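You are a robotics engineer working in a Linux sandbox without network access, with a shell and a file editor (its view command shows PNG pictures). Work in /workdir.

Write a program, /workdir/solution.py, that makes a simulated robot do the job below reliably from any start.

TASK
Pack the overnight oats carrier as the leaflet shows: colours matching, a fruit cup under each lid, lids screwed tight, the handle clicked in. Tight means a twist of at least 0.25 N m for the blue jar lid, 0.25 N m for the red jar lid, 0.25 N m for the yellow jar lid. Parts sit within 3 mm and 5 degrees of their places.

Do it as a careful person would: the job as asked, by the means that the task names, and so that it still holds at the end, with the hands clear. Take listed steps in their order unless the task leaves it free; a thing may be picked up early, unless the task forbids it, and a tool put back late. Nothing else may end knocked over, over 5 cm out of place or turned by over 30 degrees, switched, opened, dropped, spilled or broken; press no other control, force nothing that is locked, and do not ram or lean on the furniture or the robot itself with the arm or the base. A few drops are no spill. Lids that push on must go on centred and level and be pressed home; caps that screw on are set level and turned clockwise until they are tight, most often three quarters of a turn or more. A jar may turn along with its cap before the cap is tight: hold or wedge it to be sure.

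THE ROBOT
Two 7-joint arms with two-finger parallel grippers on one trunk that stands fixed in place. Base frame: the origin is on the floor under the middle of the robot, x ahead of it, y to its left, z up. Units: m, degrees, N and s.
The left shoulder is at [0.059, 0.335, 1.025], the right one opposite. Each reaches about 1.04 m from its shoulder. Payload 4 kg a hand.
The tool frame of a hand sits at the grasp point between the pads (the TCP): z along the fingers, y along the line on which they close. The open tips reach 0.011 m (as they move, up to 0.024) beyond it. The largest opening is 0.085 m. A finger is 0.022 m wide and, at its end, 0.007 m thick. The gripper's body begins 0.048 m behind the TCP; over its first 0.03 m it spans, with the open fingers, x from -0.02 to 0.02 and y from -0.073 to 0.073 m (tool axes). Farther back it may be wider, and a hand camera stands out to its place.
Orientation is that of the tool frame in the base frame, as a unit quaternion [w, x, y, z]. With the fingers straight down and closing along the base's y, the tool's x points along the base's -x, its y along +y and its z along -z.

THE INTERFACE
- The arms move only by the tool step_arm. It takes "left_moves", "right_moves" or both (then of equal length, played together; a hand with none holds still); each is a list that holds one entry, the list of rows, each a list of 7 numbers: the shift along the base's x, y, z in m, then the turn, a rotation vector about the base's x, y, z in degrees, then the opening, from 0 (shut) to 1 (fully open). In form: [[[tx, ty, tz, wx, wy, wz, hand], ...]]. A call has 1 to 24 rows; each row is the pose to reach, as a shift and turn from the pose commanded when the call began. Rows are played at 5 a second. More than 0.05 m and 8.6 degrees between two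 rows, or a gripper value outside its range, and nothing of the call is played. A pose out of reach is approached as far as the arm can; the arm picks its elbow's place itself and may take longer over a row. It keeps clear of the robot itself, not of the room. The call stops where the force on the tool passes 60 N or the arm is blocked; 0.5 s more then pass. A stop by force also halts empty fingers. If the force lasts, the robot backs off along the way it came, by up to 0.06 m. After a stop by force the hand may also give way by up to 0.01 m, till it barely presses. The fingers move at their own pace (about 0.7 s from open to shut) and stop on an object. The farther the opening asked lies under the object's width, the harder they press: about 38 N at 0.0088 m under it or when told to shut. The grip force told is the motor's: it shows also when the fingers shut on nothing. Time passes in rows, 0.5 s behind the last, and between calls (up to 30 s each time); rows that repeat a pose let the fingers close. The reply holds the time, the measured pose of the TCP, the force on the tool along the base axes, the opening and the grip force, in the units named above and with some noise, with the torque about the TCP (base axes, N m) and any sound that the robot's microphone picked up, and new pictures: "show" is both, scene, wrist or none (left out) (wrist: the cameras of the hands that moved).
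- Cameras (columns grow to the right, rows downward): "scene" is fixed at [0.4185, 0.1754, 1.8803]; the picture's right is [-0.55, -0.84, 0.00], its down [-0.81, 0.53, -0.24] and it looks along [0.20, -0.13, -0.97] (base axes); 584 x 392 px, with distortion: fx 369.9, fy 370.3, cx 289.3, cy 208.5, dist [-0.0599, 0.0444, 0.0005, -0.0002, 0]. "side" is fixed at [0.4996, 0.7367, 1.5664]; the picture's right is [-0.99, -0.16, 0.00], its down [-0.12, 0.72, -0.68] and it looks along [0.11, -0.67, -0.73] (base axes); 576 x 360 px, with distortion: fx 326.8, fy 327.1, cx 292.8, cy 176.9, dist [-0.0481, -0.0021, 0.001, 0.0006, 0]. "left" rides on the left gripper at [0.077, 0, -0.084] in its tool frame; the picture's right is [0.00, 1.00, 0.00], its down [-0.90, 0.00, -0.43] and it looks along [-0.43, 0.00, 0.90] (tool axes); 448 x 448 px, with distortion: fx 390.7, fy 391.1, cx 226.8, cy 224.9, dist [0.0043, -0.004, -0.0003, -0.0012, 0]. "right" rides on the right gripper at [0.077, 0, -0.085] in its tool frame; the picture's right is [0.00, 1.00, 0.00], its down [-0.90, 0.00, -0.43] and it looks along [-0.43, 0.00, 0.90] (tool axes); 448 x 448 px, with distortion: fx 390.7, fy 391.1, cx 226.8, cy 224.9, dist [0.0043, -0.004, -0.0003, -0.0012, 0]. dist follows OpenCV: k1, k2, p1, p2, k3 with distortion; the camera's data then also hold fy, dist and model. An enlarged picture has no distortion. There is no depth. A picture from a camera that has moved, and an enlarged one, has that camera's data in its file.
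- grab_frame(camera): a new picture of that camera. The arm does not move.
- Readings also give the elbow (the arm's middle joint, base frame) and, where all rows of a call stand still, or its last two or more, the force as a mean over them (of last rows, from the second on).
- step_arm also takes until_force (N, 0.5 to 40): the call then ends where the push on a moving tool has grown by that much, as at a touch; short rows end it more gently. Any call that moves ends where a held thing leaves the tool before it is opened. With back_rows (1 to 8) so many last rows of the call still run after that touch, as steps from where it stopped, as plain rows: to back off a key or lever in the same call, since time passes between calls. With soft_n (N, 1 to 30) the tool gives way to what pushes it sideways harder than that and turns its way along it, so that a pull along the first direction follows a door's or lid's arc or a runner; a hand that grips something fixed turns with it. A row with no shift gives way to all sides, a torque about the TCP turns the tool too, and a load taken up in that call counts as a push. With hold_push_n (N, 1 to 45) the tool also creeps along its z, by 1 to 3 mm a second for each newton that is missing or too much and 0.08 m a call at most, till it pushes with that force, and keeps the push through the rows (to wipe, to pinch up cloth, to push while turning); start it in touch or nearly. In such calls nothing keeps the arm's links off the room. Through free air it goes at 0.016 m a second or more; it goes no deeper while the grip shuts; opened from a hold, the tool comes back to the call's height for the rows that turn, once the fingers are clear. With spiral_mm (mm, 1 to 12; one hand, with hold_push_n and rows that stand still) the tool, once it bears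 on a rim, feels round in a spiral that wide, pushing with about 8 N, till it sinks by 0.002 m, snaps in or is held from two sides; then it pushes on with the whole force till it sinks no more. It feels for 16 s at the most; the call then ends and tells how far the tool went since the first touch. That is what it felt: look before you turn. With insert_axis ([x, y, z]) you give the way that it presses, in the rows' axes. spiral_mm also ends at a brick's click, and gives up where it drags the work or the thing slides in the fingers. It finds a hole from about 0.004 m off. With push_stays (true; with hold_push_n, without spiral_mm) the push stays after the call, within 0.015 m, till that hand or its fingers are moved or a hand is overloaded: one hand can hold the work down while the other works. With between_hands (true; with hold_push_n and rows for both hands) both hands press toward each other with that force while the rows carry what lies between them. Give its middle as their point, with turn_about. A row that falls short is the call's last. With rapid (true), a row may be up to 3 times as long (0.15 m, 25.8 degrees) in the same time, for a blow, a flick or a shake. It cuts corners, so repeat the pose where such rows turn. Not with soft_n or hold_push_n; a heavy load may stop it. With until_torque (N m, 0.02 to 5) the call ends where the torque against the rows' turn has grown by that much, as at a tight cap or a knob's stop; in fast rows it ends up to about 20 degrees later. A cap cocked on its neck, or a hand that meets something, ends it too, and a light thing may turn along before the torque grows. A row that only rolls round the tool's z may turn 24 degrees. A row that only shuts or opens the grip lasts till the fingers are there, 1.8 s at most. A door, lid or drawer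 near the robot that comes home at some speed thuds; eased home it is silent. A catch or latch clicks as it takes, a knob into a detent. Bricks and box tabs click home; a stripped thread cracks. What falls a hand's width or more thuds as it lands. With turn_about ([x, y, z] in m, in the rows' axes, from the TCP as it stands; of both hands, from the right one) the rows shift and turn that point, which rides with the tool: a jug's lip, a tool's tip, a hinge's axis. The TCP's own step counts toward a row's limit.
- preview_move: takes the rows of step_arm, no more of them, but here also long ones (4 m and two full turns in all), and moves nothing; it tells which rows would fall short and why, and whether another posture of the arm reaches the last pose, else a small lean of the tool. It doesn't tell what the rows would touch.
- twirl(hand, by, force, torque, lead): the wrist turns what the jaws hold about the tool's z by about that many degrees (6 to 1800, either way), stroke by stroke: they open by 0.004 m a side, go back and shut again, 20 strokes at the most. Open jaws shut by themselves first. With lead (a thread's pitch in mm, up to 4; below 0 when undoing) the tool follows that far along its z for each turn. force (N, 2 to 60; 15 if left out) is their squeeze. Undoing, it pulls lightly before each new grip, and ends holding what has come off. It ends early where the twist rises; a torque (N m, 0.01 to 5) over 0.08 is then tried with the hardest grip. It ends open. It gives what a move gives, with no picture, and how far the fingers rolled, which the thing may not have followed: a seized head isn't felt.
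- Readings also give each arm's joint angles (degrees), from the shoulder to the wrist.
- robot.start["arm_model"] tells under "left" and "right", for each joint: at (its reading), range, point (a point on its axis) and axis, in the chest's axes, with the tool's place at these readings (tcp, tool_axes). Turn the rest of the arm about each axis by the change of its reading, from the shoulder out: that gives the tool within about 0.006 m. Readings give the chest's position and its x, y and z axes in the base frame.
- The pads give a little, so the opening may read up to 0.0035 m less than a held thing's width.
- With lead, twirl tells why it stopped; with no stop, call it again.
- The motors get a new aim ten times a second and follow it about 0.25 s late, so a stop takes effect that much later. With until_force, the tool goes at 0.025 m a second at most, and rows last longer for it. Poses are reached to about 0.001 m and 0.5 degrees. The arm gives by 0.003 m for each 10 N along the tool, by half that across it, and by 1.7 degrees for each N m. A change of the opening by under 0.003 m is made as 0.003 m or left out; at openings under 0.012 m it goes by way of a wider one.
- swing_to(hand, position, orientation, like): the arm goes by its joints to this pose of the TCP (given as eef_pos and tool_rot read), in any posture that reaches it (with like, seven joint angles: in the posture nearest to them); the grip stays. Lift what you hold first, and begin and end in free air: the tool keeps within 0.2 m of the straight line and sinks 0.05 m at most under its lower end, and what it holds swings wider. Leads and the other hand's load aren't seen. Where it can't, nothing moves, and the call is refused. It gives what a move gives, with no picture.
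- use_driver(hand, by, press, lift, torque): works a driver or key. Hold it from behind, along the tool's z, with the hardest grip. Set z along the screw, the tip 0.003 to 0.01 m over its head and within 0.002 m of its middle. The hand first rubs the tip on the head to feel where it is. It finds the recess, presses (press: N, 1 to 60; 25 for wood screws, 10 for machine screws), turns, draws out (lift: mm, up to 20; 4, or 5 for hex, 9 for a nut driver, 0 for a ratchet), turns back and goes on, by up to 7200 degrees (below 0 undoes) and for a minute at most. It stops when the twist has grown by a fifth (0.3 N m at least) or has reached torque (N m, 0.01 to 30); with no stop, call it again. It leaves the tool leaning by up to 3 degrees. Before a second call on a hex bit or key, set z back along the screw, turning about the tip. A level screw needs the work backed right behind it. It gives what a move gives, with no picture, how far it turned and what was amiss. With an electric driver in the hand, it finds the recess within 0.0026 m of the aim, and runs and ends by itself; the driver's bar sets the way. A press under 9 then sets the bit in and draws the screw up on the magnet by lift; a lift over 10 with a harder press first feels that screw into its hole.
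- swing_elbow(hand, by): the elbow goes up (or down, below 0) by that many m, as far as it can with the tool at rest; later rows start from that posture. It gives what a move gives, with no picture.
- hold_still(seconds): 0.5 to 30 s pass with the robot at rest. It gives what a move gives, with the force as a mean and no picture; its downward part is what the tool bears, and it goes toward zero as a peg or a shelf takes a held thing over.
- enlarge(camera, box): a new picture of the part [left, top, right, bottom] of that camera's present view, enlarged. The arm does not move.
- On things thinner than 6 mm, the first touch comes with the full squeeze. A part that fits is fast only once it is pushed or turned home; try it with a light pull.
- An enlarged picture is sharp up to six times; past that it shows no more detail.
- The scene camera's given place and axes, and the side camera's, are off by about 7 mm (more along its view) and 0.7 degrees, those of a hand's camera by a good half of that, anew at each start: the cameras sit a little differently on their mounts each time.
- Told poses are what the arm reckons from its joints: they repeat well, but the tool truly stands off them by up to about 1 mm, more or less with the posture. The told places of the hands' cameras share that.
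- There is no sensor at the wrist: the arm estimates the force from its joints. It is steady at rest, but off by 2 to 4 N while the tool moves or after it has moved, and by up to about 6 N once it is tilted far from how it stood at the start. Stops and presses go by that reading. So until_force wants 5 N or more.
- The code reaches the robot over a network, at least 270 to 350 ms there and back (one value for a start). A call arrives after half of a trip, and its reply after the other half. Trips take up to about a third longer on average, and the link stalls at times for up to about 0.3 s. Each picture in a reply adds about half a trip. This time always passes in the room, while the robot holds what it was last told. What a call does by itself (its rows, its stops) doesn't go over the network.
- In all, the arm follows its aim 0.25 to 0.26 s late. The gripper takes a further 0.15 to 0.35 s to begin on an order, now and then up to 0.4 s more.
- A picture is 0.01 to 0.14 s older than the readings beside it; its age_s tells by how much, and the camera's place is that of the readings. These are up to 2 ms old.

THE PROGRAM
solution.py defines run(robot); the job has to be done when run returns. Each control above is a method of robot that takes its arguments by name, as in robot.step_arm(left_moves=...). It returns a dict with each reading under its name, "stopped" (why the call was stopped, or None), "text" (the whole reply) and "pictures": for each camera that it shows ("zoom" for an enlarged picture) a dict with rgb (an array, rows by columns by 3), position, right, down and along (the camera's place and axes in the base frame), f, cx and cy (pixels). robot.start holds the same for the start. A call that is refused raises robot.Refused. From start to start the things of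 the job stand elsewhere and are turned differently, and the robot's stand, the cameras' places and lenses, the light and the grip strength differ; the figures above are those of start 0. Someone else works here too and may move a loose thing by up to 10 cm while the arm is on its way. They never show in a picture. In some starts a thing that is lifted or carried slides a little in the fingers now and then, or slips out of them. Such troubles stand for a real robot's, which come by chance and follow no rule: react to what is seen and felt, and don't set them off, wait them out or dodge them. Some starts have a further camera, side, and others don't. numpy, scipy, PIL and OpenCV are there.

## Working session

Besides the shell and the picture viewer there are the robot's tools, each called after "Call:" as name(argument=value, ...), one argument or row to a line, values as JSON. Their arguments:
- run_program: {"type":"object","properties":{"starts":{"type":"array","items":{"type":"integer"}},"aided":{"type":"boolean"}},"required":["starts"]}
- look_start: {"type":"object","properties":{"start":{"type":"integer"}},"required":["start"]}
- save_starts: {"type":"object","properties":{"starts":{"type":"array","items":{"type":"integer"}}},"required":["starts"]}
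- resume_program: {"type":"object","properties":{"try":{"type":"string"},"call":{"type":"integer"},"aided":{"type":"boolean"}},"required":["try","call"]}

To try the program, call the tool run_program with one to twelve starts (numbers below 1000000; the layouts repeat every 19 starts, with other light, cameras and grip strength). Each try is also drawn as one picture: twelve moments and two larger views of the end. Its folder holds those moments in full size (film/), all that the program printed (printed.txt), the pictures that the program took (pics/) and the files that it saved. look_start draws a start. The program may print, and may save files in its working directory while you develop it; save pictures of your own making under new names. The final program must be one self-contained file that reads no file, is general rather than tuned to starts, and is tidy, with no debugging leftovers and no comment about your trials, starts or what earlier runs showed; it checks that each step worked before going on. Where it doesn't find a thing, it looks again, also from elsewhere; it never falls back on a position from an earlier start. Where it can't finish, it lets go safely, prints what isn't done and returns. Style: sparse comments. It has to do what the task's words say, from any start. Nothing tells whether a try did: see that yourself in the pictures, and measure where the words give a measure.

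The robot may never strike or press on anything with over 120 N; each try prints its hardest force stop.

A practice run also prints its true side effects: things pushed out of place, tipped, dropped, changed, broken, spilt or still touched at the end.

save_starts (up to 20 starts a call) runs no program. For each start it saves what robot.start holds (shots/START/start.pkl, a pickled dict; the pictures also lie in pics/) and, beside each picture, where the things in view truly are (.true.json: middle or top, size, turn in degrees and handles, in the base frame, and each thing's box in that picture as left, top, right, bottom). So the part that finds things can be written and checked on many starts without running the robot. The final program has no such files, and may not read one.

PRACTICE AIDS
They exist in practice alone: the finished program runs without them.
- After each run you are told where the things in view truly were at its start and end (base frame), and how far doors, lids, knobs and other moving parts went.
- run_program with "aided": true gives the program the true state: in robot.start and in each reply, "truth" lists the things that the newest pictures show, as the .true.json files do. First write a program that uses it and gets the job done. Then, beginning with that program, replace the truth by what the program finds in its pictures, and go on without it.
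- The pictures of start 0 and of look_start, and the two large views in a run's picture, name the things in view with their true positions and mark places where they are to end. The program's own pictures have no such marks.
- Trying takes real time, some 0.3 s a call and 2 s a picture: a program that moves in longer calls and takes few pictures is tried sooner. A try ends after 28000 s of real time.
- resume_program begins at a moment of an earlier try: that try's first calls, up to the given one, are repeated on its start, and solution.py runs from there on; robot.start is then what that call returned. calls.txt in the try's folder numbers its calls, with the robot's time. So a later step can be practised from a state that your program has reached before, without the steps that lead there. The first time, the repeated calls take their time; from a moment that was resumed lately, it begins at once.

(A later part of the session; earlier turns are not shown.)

```bash
cd /workdir && cat src/h_pack.py
```

```text
# ---------------------------------------------------------------- packing

TOUCH, PRESS = 7, 45
GENTLE, FIRM = 4 * MM, 9 * MM
HOVER = 0.01
THREAD, STROKE = 540, 290
TIGHT = 0.65
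POCKET_PLAY = 3.5
PROBES = np.vstack([0 * X] + [r * rot(Z, np.arange(a, 360, 60)) @ X for r, a in ((1, 0), (1.73, 30), (2, 0))])


class Packer(Cell):
    """The steps of the job."""

    def seat(self, part):
        T = self.carrier.pose @ part.seat
        if part.base:
            T[:2, 3] = part.base.pose[:2, 3]
        return T

    def nearest_seat(self, part, T):
        """Of the equal ways in which the part can sit in its seat, the one nearest to pose T."""
        return min(self.seat(part) @ part.kind.turns, key=lambda seat: apart(seat, T)[1])

    def is_socket(self, part, stage):
        """Whether the part has to be lined up with its seat or holder, not just laid down."""
        return stage is SEAT or (part.kind.slender and angle(stage[:3, 2], Z) < 20)

    def gripping(self, arm):
        return arm.gap > max(arm.width - 4.5 * MM, arm.opening * MAX_GAP + 0.8 * MM)

    def check_grip(self, arm):
        if not self.gripping(arm):
            raise Trouble('it is not in the hand')

    def close_on(self, arm, tool, squeeze):
        arm.engaged = True
        if arm.follow(np.array([backed(tool, STAND_OFF - 0.01), tool]), 0.005, until_force=TOUCH + 2):
            raise Trouble('the fingers met something')
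        arm.grip(arm.width - squeeze)
        log('gripped', arm.gap / MM, arm.read('finger_force'), arm.read('ft_force'))  #DBG
        self.check_grip(arm)
        if arm.gap > arm.width + 3 * MM:
            raise Trouble('the fingers closed on something else')

    def pick(self, arm, part, grasp, width):
        arm.width = width
        self.park(self.other(arm))
        arm.set_gap(arm.width + 2 * FINGER_ROOM)
        self.travel(arm, backed(part.pose @ grasp, STAND_OFF))
        view = arm.snap()
        fit = fit_outline(part.standing, part.pose, [view], self.screens(part), FINE, (1, 1, 0.6, 0.7, 0.7, 1))
        report('pick', part, fit, view)  #DBG
        if fit.share < 0.35 and fit.due > 10:
            raise Trouble('it has moved')
        part.pose = fit.pose
        self.close_on(arm, part.pose @ grasp, FIRM if part.kind.slender else GENTLE)
        arm.load, arm.hold, arm.held_gap, arm.tries = part, inv(grasp), arm.gap, 0
        part.turned, arm.snapped, self.other(arm).snapped = 0.0, False, False
        self.lift(arm, part)

    def lift(self, arm, part):
        """Raise a part: straight if it stands, else slanting where that has more room or leaves the table's edge."""
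        low = max(self.bench.top - place(part.pose, part.kind.hull)[:, 2].min(), 0)
        slants = np.vstack([0 * X] + [slant * rot(Z, np.arange(0, 360, 45)) @ X for slant in (0.5, 1)])
        slants = slants[:1] if abs(part.pose[2, 2]) > 0.98 and low < 0.01 else slants
        ways = (slants + Z) * (part.kind.depth + HOVER + low)
        paths = shifted(arm.aim, ways[:, None] * np.linspace(0.25, 1, 4)[:, None])
        room = self.obstacles(part).clearance(moved_balls(paths, arm.balls(arm.gap)), 6 * MM).mean(1)
        brink = np.maximum(self.bench.spot(-100, 0)[0] - (part.middle + ways)[:, 0], 0)
        best = np.argmin(0.4 * norm(slants) - room / MM + brink / 0.03 + np.maximum(arm.strain(paths[:, -1]) - 1, 0) * 20)
        if best: log('   slant', slants[best], room[[0, best]] / MM)  #DBG
        if arm.line(paths[best, -1], 0.005, until_force=20):
            self.release(arm)
            raise Trouble('it could not be lifted')

    def sense_hold(self, arm, view):
        """Measure how the part sits in the fingers, where it may have slid."""
        self.check_grip(arm)
        part, tool = arm.load, view.tool
        others, held = self.screens(part), tool @ arm.hold
        tips = tool @ pose(p=(0, 0, tip_reach(arm.gap) - 0.008))
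        fit = fit_outline(part, held, [view], others, FINE, part.kind.give, tips)
        report('hold', part, fit, view)  #DBG
        if fit.share < 0.62 and not part.kind.sag:
            slides = (shifted(tips, tool[:3, 0] * x * MM - drop * MM * Z) @ pose(rot(Y, turn)) @ inv(tips) @ held
                      for x in (-4, 0, 4) for drop in range(-4, 32, 4) for turn in (0, -9, 9, -18, 18))
            slid = max((fit_outline(part, T, [view], others, FINE, (4, 0.5, 4, 1, 8, 1), tips) for T in slides),
                       key=lambda fit: fit.merit)
            report('slid', part, slid, view)  #DBG
            fit = slid if slid.share > max(fit.share + 0.12, 0.55) and slid.found > fit.found else fit
        log('   hold change', twist_to(held, fit.pose) * np.r_[[1000] * 3, [57.3] * 3], arm.gap / MM)  #DBG
        if fit.share > 0.3:
            arm.hold = inv(tool) @ fit.pose
        part.pose = tool @ arm.hold
        return (fit.share > 0.3 or part.kind.slender) and abs(arm.gap - arm.held_gap) < 2 * MM

    def sense_seat(self, part, view):
        """Measure the carrier, and the jar that the part goes on."""
        if not self.track([view]):
            self.find_carrier()
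            raise Trouble('the carrier had moved')
        if part.base:
            jar = part.base
            fit = fit_outline(jar, jar.pose, [view], self.screens(jar), FINE[1:], (0.4, 0.4, 0.1, 0.1, 0.1, 1.5))
            report('base', jar, fit, view)  #DBG
            if fit.share > 0.5:
                jar.pose = fit.pose

    def line_up(self, arm, stage, height):
        """Hover with the held part over a stage or its seat; gives the tool pose that puts it there."""
        part, view = arm.load, arm.snap()
        for step in range(6):
            firm = self.sense_hold(arm, view)
            if self.is_socket(part, stage) and not firm:
                part.holder = None
                raise Trouble('it has slid in the fingers')
            tools = (self.seat(part) if stage is SEAT else stage) @ part.kind.turns @ inv(arm.hold)
            costs = effort(arm, tools, arm.width, self.obstacles(part), spare=0)
            if np.isinf(costs.min()):
                raise Trouble('it is not held in a way that fits')
            shift, turn = np.array([apart(shifted(tool, height * Z), view.tool) for tool in tools]).T
            best = np.argmin(costs + np.minimum(turn / 4 + shift * 100, 3))
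            log('   align', shift[best] / MM, turn[best])  #DBG
            if step and shift[best] < 2 * MM and turn[best] < 2:
                return tools[best]
            hover = shifted(tools[best], (height + 0.035 * (not firm)) * Z)
            if norm((hover - arm.aim)[:2, 3]) > 8 * MM or turn[best] > 6:
                self.travel(arm, shifted(hover, 0.012 * Z))
            if not firm:
                return tools[best]
            arm.line(hover, 0.01)
            view = arm.snap()
            part.pose = view.tool @ arm.hold
            if stage is SEAT:
                self.sense_seat(part, view)
        raise Trouble('it could not be lined up')

    def put(self, arm, stage):
        """Lower the held part onto a stage, or else into its seat, and let go."""
        part, kind = arm.load, arm.load.kind
        exact = self.is_socket(part, stage)
        height = HOVER + (kind.depth + kind.sag) * exact
        for probes in (PROBES[:1], PROBES):
            tool = self.line_up(arm, stage, height)
            for probe in kind.capture * probes @ rot(Z, heading((tool @ CAMERA)[:3, 2])).T:
                goal = shifted(tool, probe)
                above = shifted(goal, ((arm.aim - goal)[2, 3] - 2 * MM) * Z)
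                arm.follow(np.array([above, shifted(goal, -1.5 * MM * Z)]), 0.002, until_force=TOUCH)
                left = arm.pose[2, 3] - goal[2, 3]
                log('   descent', part.name, 'left', left / MM, 'xy', (arm.pose - goal)[:2, 3] / MM)  #DBG
                self.check_grip(arm)
                if left < kind.slack + kind.sag or not exact:
                    return self.release(arm)
                arm.line(shifted(arm.aim, 6 * MM * Z), 0.004)
            arm.line(shifted(arm.aim, (height - left) * Z), 0.01)
        if stage is not SEAT:
            part.holder = None
        raise Trouble('it does not go in')

    def release(self, arm):
        if arm.load:
            arm.load.pose, arm.load = arm.pose @ arm.hold, None
        arm.grip(max(arm.width + 2 * FINGER_ROOM, arm.gap))
        arm.line(backed(arm.aim, STAND_OFF))
        arm.engaged = False

    def accept(self, part, T):
        """Count the part as packed if pose T is in its seat; from then on it goes with the carrier."""
        seat = self.nearest_seat(part, T)
        across, up = norm((T - seat)[:2, 3]), (T - seat)[2, 3]
        turn = angle(T[:3, 2], Z) if part.kind.round else apart(seat, T)[1]
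        log('   seated', across / MM, up / MM, turn)  #DBG
        part.packed = across < 3.2 * MM and -3 * MM < up < part.kind.slack and turn < 4.5
        if part.packed:
            part.proud = up * part.kind.fastens
            self.move_carrier(self.carrier.pose)
        return part.packed

    def verify(self, part, views=()):
        """Look whether the part sits in its seat, from further sides if need be."""
        for distance in (None, 0.24, 0.28)[not views:]:
            if distance:
                views = self.study(place(self.seat(part), part.kind.centre[None] / 2)[0], distance, part=part)
            if self.track(views):
                seat = self.nearest_seat(part, part.pose)
                seat[2, 3] += part.kind.fastens * np.clip((part.pose - seat)[2, 3], 0, part.kind.slack)
                fit = max((fit_outline(part.standing, T, views, self.screens(part), FINE, (1, 1, 2, 0.7, 0.7, 1.5))
                           for T in (seat, part.pose)), key=lambda fit: fit.share)
                report('verify', part, fit, views[-1])  #DBG
                if fit.share > 0.43 and self.accept(part, fit.pose):
                    return
        part.packed = False
        raise Trouble('it is not seen in its seat')

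    def come_over(self, part, point, turns, width, roll=0, handicaps=(0, 0)):
        """Bring the finger tips over a point of a packed part, with the wrist rolled about as asked."""
        tools = backed(pose(self.carrier.pose[:3, :3] @ turns @ DOWN, point), tip_reach(width))
        costs = np.array([effort(arm, tools, width, self.obstacles(part), spare=0) + handicap
                          + np.abs(arm.posture(tools)[3] - roll) / 20 for arm, handicap in zip(self.arms, handicaps)])
        if np.isinf(costs.min()):
            raise Trouble('it is out of reach')
        hand, turn = np.unravel_index(costs.argmin(), costs.shape)
        arm, tool = self.arms[hand], tools[turn]
        self.park(self.other(arm))
        arm.width = width
        arm.set_gap(width and width + 2 * FINGER_ROOM)
        self.travel(arm, backed(tool, STAND_OFF))
        log('   over', arm.name, np.array(arm.posture(tool)))  #DBG
        return arm, tool

    def centre(self, arm, part, tool):
        """The tool pose, corrected by a look at the packed part below."""
        view, before = arm.snap(), part.middle
        self.track([view])
        fit = fit_outline(part, part.pose, [view], self.screens(part), FINE, (1, 1, 0.3, 0.3, 0.3, 1))
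        report('over', part, fit, view)  #DBG
        if fit.share < 0.3:
            raise Trouble('it has moved')
        part.pose = fit.pose
        return shifted(tool, (part.middle - before) * [1, 1, 0])

    def steadying(self, arm, point):
        """The cost and grasp with which the arm best holds the carrier while the other hand turns at point."""
        kind, tools = self.carrier.kind, self.carrier.pose @ self.carrier.kind.grasps
        swept = Solids([post(80, -20, 60), post(110, 50, 400)]).scaled(MM).at(pose(p=point))
        costs = effort(arm, tools, kind.widths, self.obstacles() + swept, spare=0) + kind.costs
        costs -= 5 * norm(tools[:, :3, 3] - point)
        return (costs.min(), kind.grasps[costs.argmin()]) if np.isfinite(costs.min()) else (20, None)

    def steady(self, arm, grasp):
        arm.width = self.carrier.kind.widths[0]
        log('   steady', arm.name, grasp[:3, 3] / MM, grasp[:3, 2])  #DBG
        arm.set_gap(arm.width + 2 * FINGER_ROOM)
        self.travel(arm, backed(self.carrier.pose @ grasp, STAND_OFF))
        if not self.track([arm.snap()]):
            raise Trouble('the carrier had moved')
        self.close_on(arm, self.carrier.pose @ grasp, FIRM)

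    def screw(self, lid):
        """Turn a lid in long strokes, the last part slowly, till it is felt to be tight."""
        width, point = lid.kind.widths[0], lid.pose[:3, 3] + 0.012 * Z
        costs, grasps = zip(*(self.steadying(self.other(arm), point + 0.02 * Z) for arm in self.arms))
        arm, tool = self.come_over(lid, point, rot(Z, np.arange(0, 360, 5)), width, STROKE / 2, costs)
        helper, grasp = self.other(arm), grasps[self.arms.index(arm)]
        if grasp is not None:
            self.steady(helper, grasp)
        tool = self.centre(arm, lid, tool)
        self.close_on(arm, tool, FIRM)
        stroke, tight = 0, False
        def state():  #DBG
            if DBG['last'].get('truth') is not None: arm.snap(); log('TRUTH', [(t['name'], t['yaw'], t['centre']) for t in DBG['last'].get('truth') or [] if 'carrier' in t['name'] or (t['name'].startswith(lid.name.split()[0]) and 'jar' in t['name'])])  #DBG
        state()  #DBG
        for _ in range(10):
            if stroke > STROKE - 20:
                arm.grip(width + 2 * FINGER_ROOM)
                arm.resync()
                arm.roll(-stroke, 20)
                arm.line(shifted(tool, -2 * MM * Z))
                arm.grip(width - FIRM)
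                stroke = 0
            self.check_grip(arm)
            free = min(THREAD - 15 - lid.turned, STROKE - stroke)
            by, step = (free, 18) if free > 10 else (min(48, STROKE - stroke), 2)
            went, stopped = arm.roll(by, step, hold_push_n=8, until_torque=TIGHT)
            stroke, lid.turned = stroke + went, lid.turned + went
            slipping = lid.turned > THREAD + 20 and arm.read('ft_torque')[2] > TIGHT / 2
            tight = 'torque' in (stopped or '') or slipping
            log('ROLL', round(went, 1), round(lid.turned, 1), 'z', arm.pose[:3, 3] / MM, 'T', arm.read('ft_torque'), bool(stopped), 'j7', arm.read('joint angles')[6])  #DBG
            if stopped or tight:
                break
        if tight:
            arm.roll(-POCKET_PLAY, 2)
        state()  #DBG
        self.release(arm)
        if grasp is not None:
            self.release(helper)
        return tight

    def click(self, handle):
        """Press the handle straight down with the tips of the shut fingers; tells whether it snapped in."""
        leans = np.array([rot(Y, -lean) @ rot(Z, yaw) for lean in (0, 5, 10) for yaw in (0, 180)])
        arm, tool = self.come_over(handle, handle.middle + 0.01 * Z, leans, 0)
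        tool, arm.engaged = self.centre(arm, handle, tool), True
        if not arm.follow(shifted(tool, np.outer((0.01, -0.015), Z)), 0.004, until_force=TOUCH):
            raise Trouble('the fingers did not meet it')
        log('touched', (arm.pose - tool)[:3, 3] / MM)  #DBG
        arm.play([arm.aim] * 12, hold_push_n=PRESS)
        log('pressed', (arm.pose - tool)[:3, 3] / MM, arm.read('ft_force'))  #DBG
        arm.follow(np.array([shifted(tool, 0.01 * Z), backed(tool, STAND_OFF)]), 0.02)
        arm.engaged = False
        return any(each.snapped for each in self.arms)

    def fasten(self, part):
        snapshot(self, 'fasten ' + part.name)  #DBG
        felt = self.screw(part) if part.base else self.click(part)
        part.proud = 0
        self.move_carrier(self.carrier.pose)
        self.verify(part)
        log('FASTENED', part.name, felt, part.packed, part.proud / MM)  #DBG
        part.tight = felt and part.proud < 2.5 * MM
        if not part.tight:
            raise Trouble('it is not fast yet')

    def recover(self, part):
        """After trouble: get empty hands out of the way, and look for a part that has fallen."""
        for arm in self.arms:
            fallen = arm.load and not self.gripping(arm)
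            near = arm.pose[:3, 3]
            if fallen or (arm.engaged and not arm.load):
                self.release(arm)
            if fallen:
                part.pose = None
                self.hunt(near=np.r_[near[:2], self.bench.top + 0.02])

    def advance(self, part, failures):
        """Take a part one leg further: to a stage, or into its seat."""
        arm = next((arm for arm in self.arms if arm.load), None)
        if arm is None:
            snapshot(self, 'pack ' + part.name)  #DBG
            self.inspect(part)
            if self.accept(part, part.pose):
                return
            arm, grasp, width, part.stage = Planner(self, part, failures).first_leg()
            self.pick(arm, part, grasp, width)
        if arm.tries > 1 or part.stage is ANYWHERE:
            part.stage = Planner(self, part, failures).resting_place(arm)
        arm.tries += 1
        self.put(arm, part.stage)
        if part.stage is SEAT:
            self.verify(part, [arm.snap()])

    def pack(self, part):
        """Get a part seated and fastened, in spite of mishaps."""
        failures, troubled = 0, False
        for _ in range(20):
            if part.done or failures > 8:
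                break
            try:
                if troubled:
                    self.recover(part)
                troubled = False
                if part.packed:
                    self.fasten(part)
                else:
                    self.advance(part, failures)
            except Trouble as trouble:
                print(f'{part.name}: {trouble}')
                log('TROUBLE', part.name, str(trouble)[:150])  #DBG
                failures, troubled = failures + (3 if part.pose is None else 1), True
        if not part.done:
            raise Trouble(f'the {part.name} could not be packed')

    def survey(self):
        self.hunt(self.set_up())
        self.bench.unseen = Solids([])
        for part in self.known():
            if part.kind.slender and angle(part.pose[:3, 2], Z) < 10:
                part.holder = part.pose
                self.bench.furniture += part.kind.holders.at(part.pose)
        packs = [part for part in self.known() if part.tint == CYAN]
        for part, T in zip(packs, sorted((part.pose for part in packs), key=lambda T: -T[1, 3])):
            part.pose = T

    def work(self):
        if not resumed(self):  #DBG
            self.survey()
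        for part in self.parts:
            if SKIP(part): continue  #DBG
            if DROP: stress(self, part); continue  #DBG
            self.pack(part)

    def withdraw(self, arm):
        """Set down whatever the hand holds, and take it out of the way."""
        if arm.load:
            try:
                self.put(arm, Planner(self, arm.load, 0).resting_place(arm))
            except Trouble:
                arm.line(shifted(arm.aim, (self.bench.table - arm.aim[2, 3]) * Z), 0.005, until_force=TOUCH)
        if arm.engaged:
            self.release(arm)
        self.park(arm)
```

```bash
cd /workdir && cat src/f_cell.py src/y_debug.py src/z_run.py build.py ed.py
```

```text
# ---------------------------------------------------------------- moving and looking

class Cell:
    """Both arms and all that is known of the things before them."""

    def __init__(self, robot):
        self.arms = [Arm(robot, hand) for hand in HANDS]
        self.carrier, self.parts = Part('carrier', carrier_kind()), kit()
        self.bench = None

    def other(self, arm):
        return self.arms[arm is self.arms[0]]

    def nearer(self, point):
        return sorted(self.arms, key=lambda arm: norm(arm.shoulder - point))

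    def known(self, *without):
        return [thing for thing in [self.carrier, *self.parts] if thing.pose is not None and thing not in without]

    def obstacles(self, *without):
        return sum((thing.solids for thing in self.known(*without)), self.bench.solids if self.bench else Solids([]))

    def screens(self, *without):
        return sight_screens(self.known(*without))

    def route(self, arm, start, target, gap, margin=0.018):
        """A free path between two tool poses, or None; it leaves and arrives vertically where it can."""
        balls, obstacles = arm.balls(gap, margin / 2), self.obstacles(arm.load) + self.other(arm).solids
        ends = np.array([start, target])
        room, limit = obstacles.clearance(moved_balls(ends, balls)), max(1.1, arm.strain(ends).max() + 0.05)
        span = max(0.727, arm.posture(ends)[0].max())

        def leg(poses, end=1.0):
            poses = arm.drawn_in(poses, span)
            easy = arm.strain(poses).max() < limit
            return poses if easy and obstacles.clearance(moved_balls(poses, balls)).min() > min(end - MM, margin) else None
        heights = ends[:, 2, 3] - ends[:, 2, 3].min()
        exits = [np.outer(np.maximum(rise - heights, rise / 4), Z) for rise in (0, 0.03, 0.06, 0.1, 0.15, 0.2)]
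        exits += sorted(np.random.default_rng(0).uniform((-0.1, -0.1, 0), (0.1, 0.1, 0.15), (200, 2, 3)), key=np.linalg.norm)
        for A, B in shifted(ends, np.array(exits)):
            out, into = leg(blend(start, A, step=0.01), room[0]), leg(blend(B, target, step=0.01), room[1])
            if out is not None and into is not None:
                for pivot, turn in itertools.product((0, 0.15, WRIST_TO_TCP), (0, 360, -360)):
                    across = leg(blend(A, B, turn, pivot))
                    if across is not None:
                        return np.concatenate([out, across, into])
        return None

    def berth(self, arm):
        """Where an arm waits: at rest, or with its load level over its own end of the board."""
        if not arm.load:
            return arm.rest
        turns = np.arange(-180, 180, 15)
        poses = pose(rot(Z, turns) @ arm.aim[:3, :3], self.bench.spot(-70, 340 * arm.side, 260))
        return poses[np.argmin(arm.strain(poses) + np.abs(turns) / 400)]

    def way(self, arm, target):
        """A free path from where the arm is, by a detour or with less room if need be, and that room."""
        gap = arm.gap if arm.load else max(arm.gap, arm.opening * MAX_GAP)
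        for margin, stops in itertools.product((0.018, 0.006), ([arm.aim, target], [arm.aim, self.berth(arm), target])):
            paths = [self.route(arm, A, B, gap, margin) for A, B in zip(stops, stops[1:])]
            if all(path is not None for path in paths):
                return np.concatenate(paths), margin
        return None

    def travel(self, arm, target):
        way = self.way(arm, target)
        if way is None:
            raise Trouble('there is no free way')
        path, margin = way
        if margin < 0.01 or len(path) > 60: log('   tight or long way', margin, len(path))  #DBG
        induce(self, arm, path)  #DBG
        stopped = arm.follow(path, min(0.03 if arm.load else 0.04, 2.5 * margin))
        if stopped:
            arm.engaged = True
            raise Trouble(f'the {arm.name} arm was stopped: {stopped}')

    def park(self, arm):
        berth = self.berth(arm)
        if apart(arm.aim, berth)[0] > 0.02:
            self.travel(arm, berth)
        if arm.read('joint angles')[5] < 0 and not arm.load:
            arm.swing_home()

    def look(self, arm, target, tilt, azimuth, distance, unlike=(), part=None):
        """A view of target from about the given direction, with a clear sight of part; None if there is no such place."""
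        grid = np.meshgrid((tilt, tilt / 2)[:2 if part else 1], np.arange(-180, 180, 20), np.arange(-180, 180, 15), indexing='ij')
        tilts, turns, rolls = (values.ravel() for values in grid)
        directions = rot(Z, azimuth + turns) @ rot(Y, -tilts) @ -Z
        poses = aim_camera(target, directions, distance, rolls)
        strain = arm.strain(poses)
        cost = np.abs(turns) * tilt / 1500 + strain ** 2 + norm(rotvec(poses[:, :3, :3] @ arm.aim[:3, :3].T)) / 200
        if part:
            screens, marks = self.screens(part), place(part.pose, part.edges[::7, POINT])
            hidden = [screens.hide(eye, marks).mean() for eye in target - distance * directions[rolls == 0]]
            cost += 4 * np.repeat(hidden, len(rolls) // len(hidden)) + (tilt - tilts) / 15
        for view in unlike:
            cost += 5 * (angle(directions, target - view.eye) < 0.8 * tilt)
        order = [i for i in np.argsort(cost) if strain[i] < 0.95]
        obstacles, balls = self.obstacles() + self.other(arm).solids, gripper_balls(MAX_GAP)
        free = (poses[i] for i in order if obstacles.clearance(moved_balls(poses[i], balls)) > 0.022)
        for T in itertools.islice(free, 4):
            if self.route(arm, arm.aim, T, MAX_GAP) is not None:
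                arm.set_gap(MAX_GAP)
                self.travel(arm, T)
                return arm.snap()
        return None

    def set_up(self):
        """Find the carrier and calibrate both cameras on it."""
        for arm in self.arms:
            arm.swing_home()
        for arm, ahead, aside in itertools.product(self.arms, (0.6, 0.5, 0.7), (0.1, -0.1, 0.3)):
            self.park(self.other(arm))
            view = self.look(arm, np.array([ahead, aside * arm.side, arm.shoulder[2] - 0.25]), 10, 0, 0.42)
            fit = view and spot_carrier(self.carrier, view)
            if fit:
                break
        else:
            raise Trouble('the carrier was not found')
        self.carrier.pose = turned_onto(fit.pose, fit.pose[:3, 2], Z)
        self.bench = Bench(self.carrier.pose)
        views = []
        for arm in (arm, self.other(arm)):
            self.park(self.other(arm))
            mine = []
            for tilt, azimuth in ((0, 0), (25, -80), (30, 0), (25, 80), (15, 150), (35, -40), (35, 40)):
                view = self.look(arm, self.carrier.middle, tilt, azimuth, 0.33, mine)
                mine += [view] if view else []
                if len(mine) >= 4 and calibrate(arm, self.carrier, mine):
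                    break
            else:
                raise Trouble(f'the {arm.name} camera could not be calibrated')
            self.bench = Bench(self.carrier.pose)
            log('mount', arm.name, arm.mount[:3, 3] / MM, rotvec(arm.mount[:3, :3]), self.carrier.pose[:3, 3] / MM)  #DBG
            views += mine + self.sweep(arm, 0)
        return views

    def sweep(self, arm, variant):
        """Views of the arm's half of the table."""
        self.park(self.other(arm))
        views = []
        for x, y, tilt, azimuth in ((120, 40, 15, 0), (70, 250, 35, 50), (50, 420, 35, 0), (-110, 440, 35, 90),
                                    (-110, 240, 35, -90), (-20, 340, 20, -120)):
            target = self.bench.spot(x - 25 * variant, (y + 30 * variant) * arm.side, 20 + 60 * (y < 100))
            views.append(self.look(arm, target, tilt, (azimuth + 70 * variant) * arm.side, 0.38 - 0.03 * variant))
        return [view for view in views if view]

    def locate(self, parts, views):
        """Search the views for the parts, the most distinct shapes first."""
        for part in parts:
            part.pose = None
        for part in sorted(parts, key=lambda part: part.kind.rank):
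            fit = search(part, views, self.known(), self.bench)
            part.pose = fit and fit.pose
            report('locate', part, fit)  #DBG

    def study(self, point, distance=0.26, azimuths=(-50, 50), tilt=35, part=None):
        """Oblique views of a point."""
        views = []
        for arm in self.nearer(point):
            if len(views) < 2 and not arm.load:
                self.park(self.other(arm))
                for azimuth in azimuths:
                    view = self.look(arm, point, tilt, heading(point - arm.shoulder) + azimuth, distance, views, part)
                    views += [view] if view else []
        return views

    def missing(self):
        return [part for part in self.parts if part.pose is None]

    def hunt(self, views=(), near=None):
        """Look for the missing parts: at promising patches, round a point, then everywhere."""
        for variant in range(4):
            self.locate(self.missing(), views)
            for part in self.missing():
                spots = []
                for _, T in ranked_guesses(part, views, self.known(), self.bench):
                    if part.pose is None and len(spots) < 3 and all(norm(T[:3, 3] - spot) > 0.08 for spot in spots):
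                        spots.append(place(T, part.kind.centre[None])[0])
                        self.locate([part], self.study(spots[-1], 0.28, (-100, 0, 100), 35 - 12 * (variant % 2)))
            if not self.missing() or variant == 3:
                return
            if near is not None and variant == 0:
                views = self.study(near, 0.36, (-100, 0, 100), 25)
            else:
                views = [view for arm in self.arms for view in self.sweep(arm, variant)]

    def inspect(self, part):
        """Measure a loose part from close by, and find again whatever has been moved round it."""
        for attempt in range(3):
            if part.pose is None:
                self.hunt()
            if part.pose is None:
                break
            near = part.middle
            views = self.study(near, azimuths=np.add((-50, 50), 40 * attempt), part=part)
            if norm(near - self.carrier.middle) < 0.15:
                self.track(views)
            moved = []
            for thing in self.known(self.carrier):
                if not thing.packed and norm(thing.middle - near) < 0.2:
                    others = self.screens(thing)
                    fit = fit_outline(thing.standing, thing.pose, views, others, NEAR, (6, 6, 6, 10, 10, 10))
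                    if thing is part and fit.share > 0.3:
                        fit = polish(part, fit, views, others)
                        report('inspect', part, fit, views[-1])  #DBG
                    if thing is part and fit.share > 0.66:
                        part.pose = fit.pose
                    elif thing is part or (fit.due > 40 and fit.share < 0.3):
                        log('moved?', thing.name, fit.share, fit.due)  #DBG
                        moved.append(thing)
            self.locate(moved, views)
            if not self.missing():
                return
            self.hunt(near=near)
        if part.pose is None:
            raise Trouble('it was not found')

    def track(self, views):
        """Follow the carrier, which slides easily, and what is packed in it; tells whether it was seen."""
        others, fits = self.screens(self.carrier), []
        start = pose(self.carrier.pose[:3, :3], [*self.carrier.pose[:2, 3], self.bench.top])
        for reaches, play in ((FINE, 1.5), (NEAR, 5), (COARSE, 15)):
            if all(fit.share < 0.55 for fit in fits):
                fits.append(fit_outline(self.carrier, start, views, others, reaches, (play, play, 0.5, 0.05, 0.05, play / 2)))
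                if views: report('track', self.carrier, fits[-1], views[-1])  #DBG
        fit = max(fits, key=lambda fit: fit.share)
        seen = fit.share > 0.46 and fit.found > 25
        if seen:
            self.move_carrier(fit.pose)
        return seen

    def move_carrier(self, T):
        self.carrier.pose = turned_onto(T, T[:3, 2], Z)
        for part in self.parts:
            if part.packed:
                part.pose = shifted(self.carrier.pose @ part.seat, part.proud * Z)

    def find_carrier(self):
        """Measure the carrier with an empty hand, wherever it has gone."""
        for distance in (0.3, 0.4, 0.45):
            views = self.study(self.carrier.middle, distance)
            if self.track(views):
                return
            for view in views:
                fit = spot_carrier(self.carrier, view, self.parts)
                if fit:
                    self.move_carrier(fit.pose)
                    if self.track(views):
                        return
        raise Trouble('the carrier was not found')


import sys, time, pickle
RESUME = None
DROP = lambda part: True
SKIP = lambda part: False
np.set_printoptions(suppress=True, linewidth=220, precision=2)
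DBG = dict(n=0, views=[], truth={}, t0=time.time(), sim=0, last=None)
OUT_FILE = open('out.txt', 'w', buffering=1)
def log(*a):
    print(f"[{DBG['n']} {DBG['sim']:.0f}s {time.time() - DBG['t0']:.0f}]", *[np.round(x, 2) if isinstance(x, (np.ndarray, float)) else x for x in a], file=OUT_FILE)
def trace(arm, control, options, reply):
    DBG['n'] += 1; DBG['sim'] = reply.get('time', DBG['sim']); DBG['last'] = reply
    for t in reply.get('truth') or []:
        k = t['name'] + (('L' if t['centre'][1] > DBG['truth'].get('carry handle', t)['centre'][1] else 'R') if 'ice' in t['name'] else '')
        DBG['truth'][k] = t
    if control == 'enlarge': DBG['pic'] = reply['pictures']['zoom']
    extra = [l for l in reply.get('text', '').split('\n') if not l.startswith(('left_', 'right_', 'time', 'chest', 'left joints', 'right joints', 'truth'))]
    if control not in ('enlarge', 'swing_to', 'hold_still') and (reply.get('stopped') or extra or set(options) - {'left_moves', 'right_moves'}):
        log('   ', control, arm.name, {k: v for k, v in options.items() if 'moves' not in k}, 'F', arm.read('ft_force'), 'T', arm.read('ft_torque'), 'gap', arm.gap / MM, ' | '.join(extra).replace('; the commanded pose is now the measured one', '').replace('; the commanded pose now lies on the row\'s line, as far along as the tool got', '').replace('the force on the tool changed by as much as was asked', 'touch')[:300])
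def keep(view, arm):
    view.index = len(DBG['views'])
    DBG['views'].append(dict(tag='', hand=arm.name, pic={**DBG['pic'], 'rgb': cv2.imencode('.png', DBG['pic']['rgb'])[1].tobytes()}, tool=view.tool, gap=view.gap, mount=arm.mount, call=DBG['n'], fits=[], truth=DBG['last'].get('truth')))
def report(what, part, fit, view=None):
    if not fit: return log(what, part.name, 'NOT FOUND')
    if view is not None: DBG['views'][view.index]['fits'].append((what, part.name, fit.pose))
    h = part.kind.hull; c = place(fit.pose, ((h.min(0) + h.max(0)) / 2)[None])[0]
    w = part.name.split(); key = {'jar': 'oats', 'pack': 'ice'}.get(w[-1], w[-1]); pre = {'blue': 'blue', 'red': 'rasp', 'yellow': 'banana'}[w[0]] if key == 'cup' else '' if key in ('ice', 'handle', 'carrier') else w[0]
    L = [t for t in DBG['truth'].values() if key in t['name'] and t['name'].startswith(pre)]
    t = min(L, key=lambda t: norm(t['centre'] - c)) if L else None
    log(what, part.name, f'v{view.index}' if view is not None else '', f'share {fit.share:.2f} n {fit.found:.0f} w {fit.witnesses}', (c / MM).round(1), 'tilt', angle(fit.pose[:3, 2], Z).round(1), 'yaw', heading(fit.pose[:3, 0]).round(1), *(('err', ((c - t['centre']) / MM).round(1), t['tilt']) if t else ()))
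def snapshot(c, tag):
    import copy
    log('SNAP', tag)
    DBG.setdefault('snaps', {})[DBG['n']] = copy.deepcopy(dict(
        arms=[{k: getattr(a, k) for k in ('opening', 'mount', 'cast', 'width', 'bias', 'aim', 'trust', 'reading') if k != 'reading'} for a in c.arms],
        parts=[{k: getattr(p, k) for k in ('pose', 'packed', 'tight', 'holder', 'proud', 'turned')} for p in [c.carrier] + c.parts],
        bench=c.bench.pose, n=DBG['n']))
def resumed(c):
    if not RESUME: return False
    for o, d in zip(c.arms + [c.carrier] + c.parts, RESUME['arms'] + RESUME['parts']): o.__dict__.update(d)
    c.bench = Bench(RESUME['bench'] @ pose(p=-39 * MM * X)); c.bench.unseen = Solids([]); DBG['n'] = RESUME['n']
    for p in c.parts:
        if p.holder is not None: c.bench.furniture += p.kind.holders.at(p.holder)
    return True
def dump(robot):
    s = {k: v for k, v in robot.start.items() if k != 'pictures'}
    s['pictures'] = {h: {**robot.start['pictures'][h], 'rgb': np.zeros((448, 448, 0))} for h in HANDS}
    pickle.dump(dict(log=DBG['views'], snaps=DBG.get('snaps'), start=s, truth=robot.start.get('truth')), open('log.pkl', 'wb'))


def induce(c, arm, path):
    if not (DROP and arm.load and DROP(arm.load)) or arm.load.name in DBG.setdefault('dropped', []): return
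    DBG['dropped'].append(arm.load.name)
    way = np.r_[0, np.cumsum(norm(np.diff(path[:, :3, 3], axis=0)))]
    u = np.random.default_rng(int(c.carrier.pose[0, 3] * 1e8) + DBG['n']).uniform(.25, .97)
    arm.follow(path[:max(2, np.searchsorted(way, u * way[-1]))], .03)
    arm.grip(arm.gap + 7 * MM); arm.load.pose = arm.pose @ arm.hold
    log('INDUCED', arm.load.name, round(u, 2), arm.load.middle / MM)
    raise Trouble('induced: the held thing left the tool')
def stress(c, part):
    if part.base and not part.base.packed: return
    n = DBG['n']
    try: c.pack(part); log('OUTCOME', part.name, 'ok', DBG['n'] - n)
    except Trouble as e:
        log('OUTCOME', part.name, 'FAILED', DBG['n'] - n)
        for a in c.arms: c.withdraw(a)
        if part.pose is None: c.parts = [p for p in c.parts if p is not part]




def run(robot):
    if RESUME: robot.start = {**RESUME['start'], **robot.start, 'pictures': RESUME['start']['pictures']}  #DBG
    trace(None, 'swing_to', {}, robot.start); DBG['n'] = 0  #DBG
    import atexit, traceback; DBG['robot'] = robot  #DBG
    packer = Packer(robot)
    for step in (packer.work, *(functools.partial(packer.withdraw, arm) for arm in packer.arms)):
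        try:
            step()
        except Trouble as trouble:
            print(f'Stopped: {trouble}')
            log('STOPPED', trouble)  #DBG
        except Exception: log(traceback.format_exc()[-900:])  #DBG
    dump(robot)  #DBG
    undone = [part.name for part in packer.parts if not part.done]
    print('Not done: ' + ', '.join(undone) if undone else 'The carrier is packed.')
import glob,sys,pickle,base64
final='final' in sys.argv
out=''
for f in sorted(glob.glob('src/*.py')):
    if final and 'debug' in f: continue
    out+=''.join(l for l in open(f) if not(final and '#DBG' in l))
if 'resume' in sys.argv:
    D=pickle.load(open(f'runs/{sys.argv[2]}/log.pkl','rb')); S=dict(D['snaps'][int(sys.argv[3])],start=D['start'])
    out=out.replace('RESUME = None','import base64; RESUME = pickle.loads(base64.b64decode(%r))'%base64.b64encode(pickle.dumps(S)))
open('solution.py','w').write(out.rstrip()+'\n'); compile(out,'solution.py','exec'); print(len(out.splitlines()),'lines')
def sub(f, old, new, n=1):
    s=open(f).read(); assert s.count(old)>=1, (f, old); open(f,'w').write(s.replace(old,new) if n==0 else s.replace(old,new,n))
def between(f, a, b, new):
    s=open(f).read(); i=s.index(a); j=s.index(b,i); open(f,'w').write(s[:i]+new+s[j:])
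A,B,C,D,E,F,G,H,YD,ZR=['src/'+n+'.py' for n in 'a_base b_vision c_arm d_parts e_find f_cell g_plan h_pack y_debug z_run'.split()]
```

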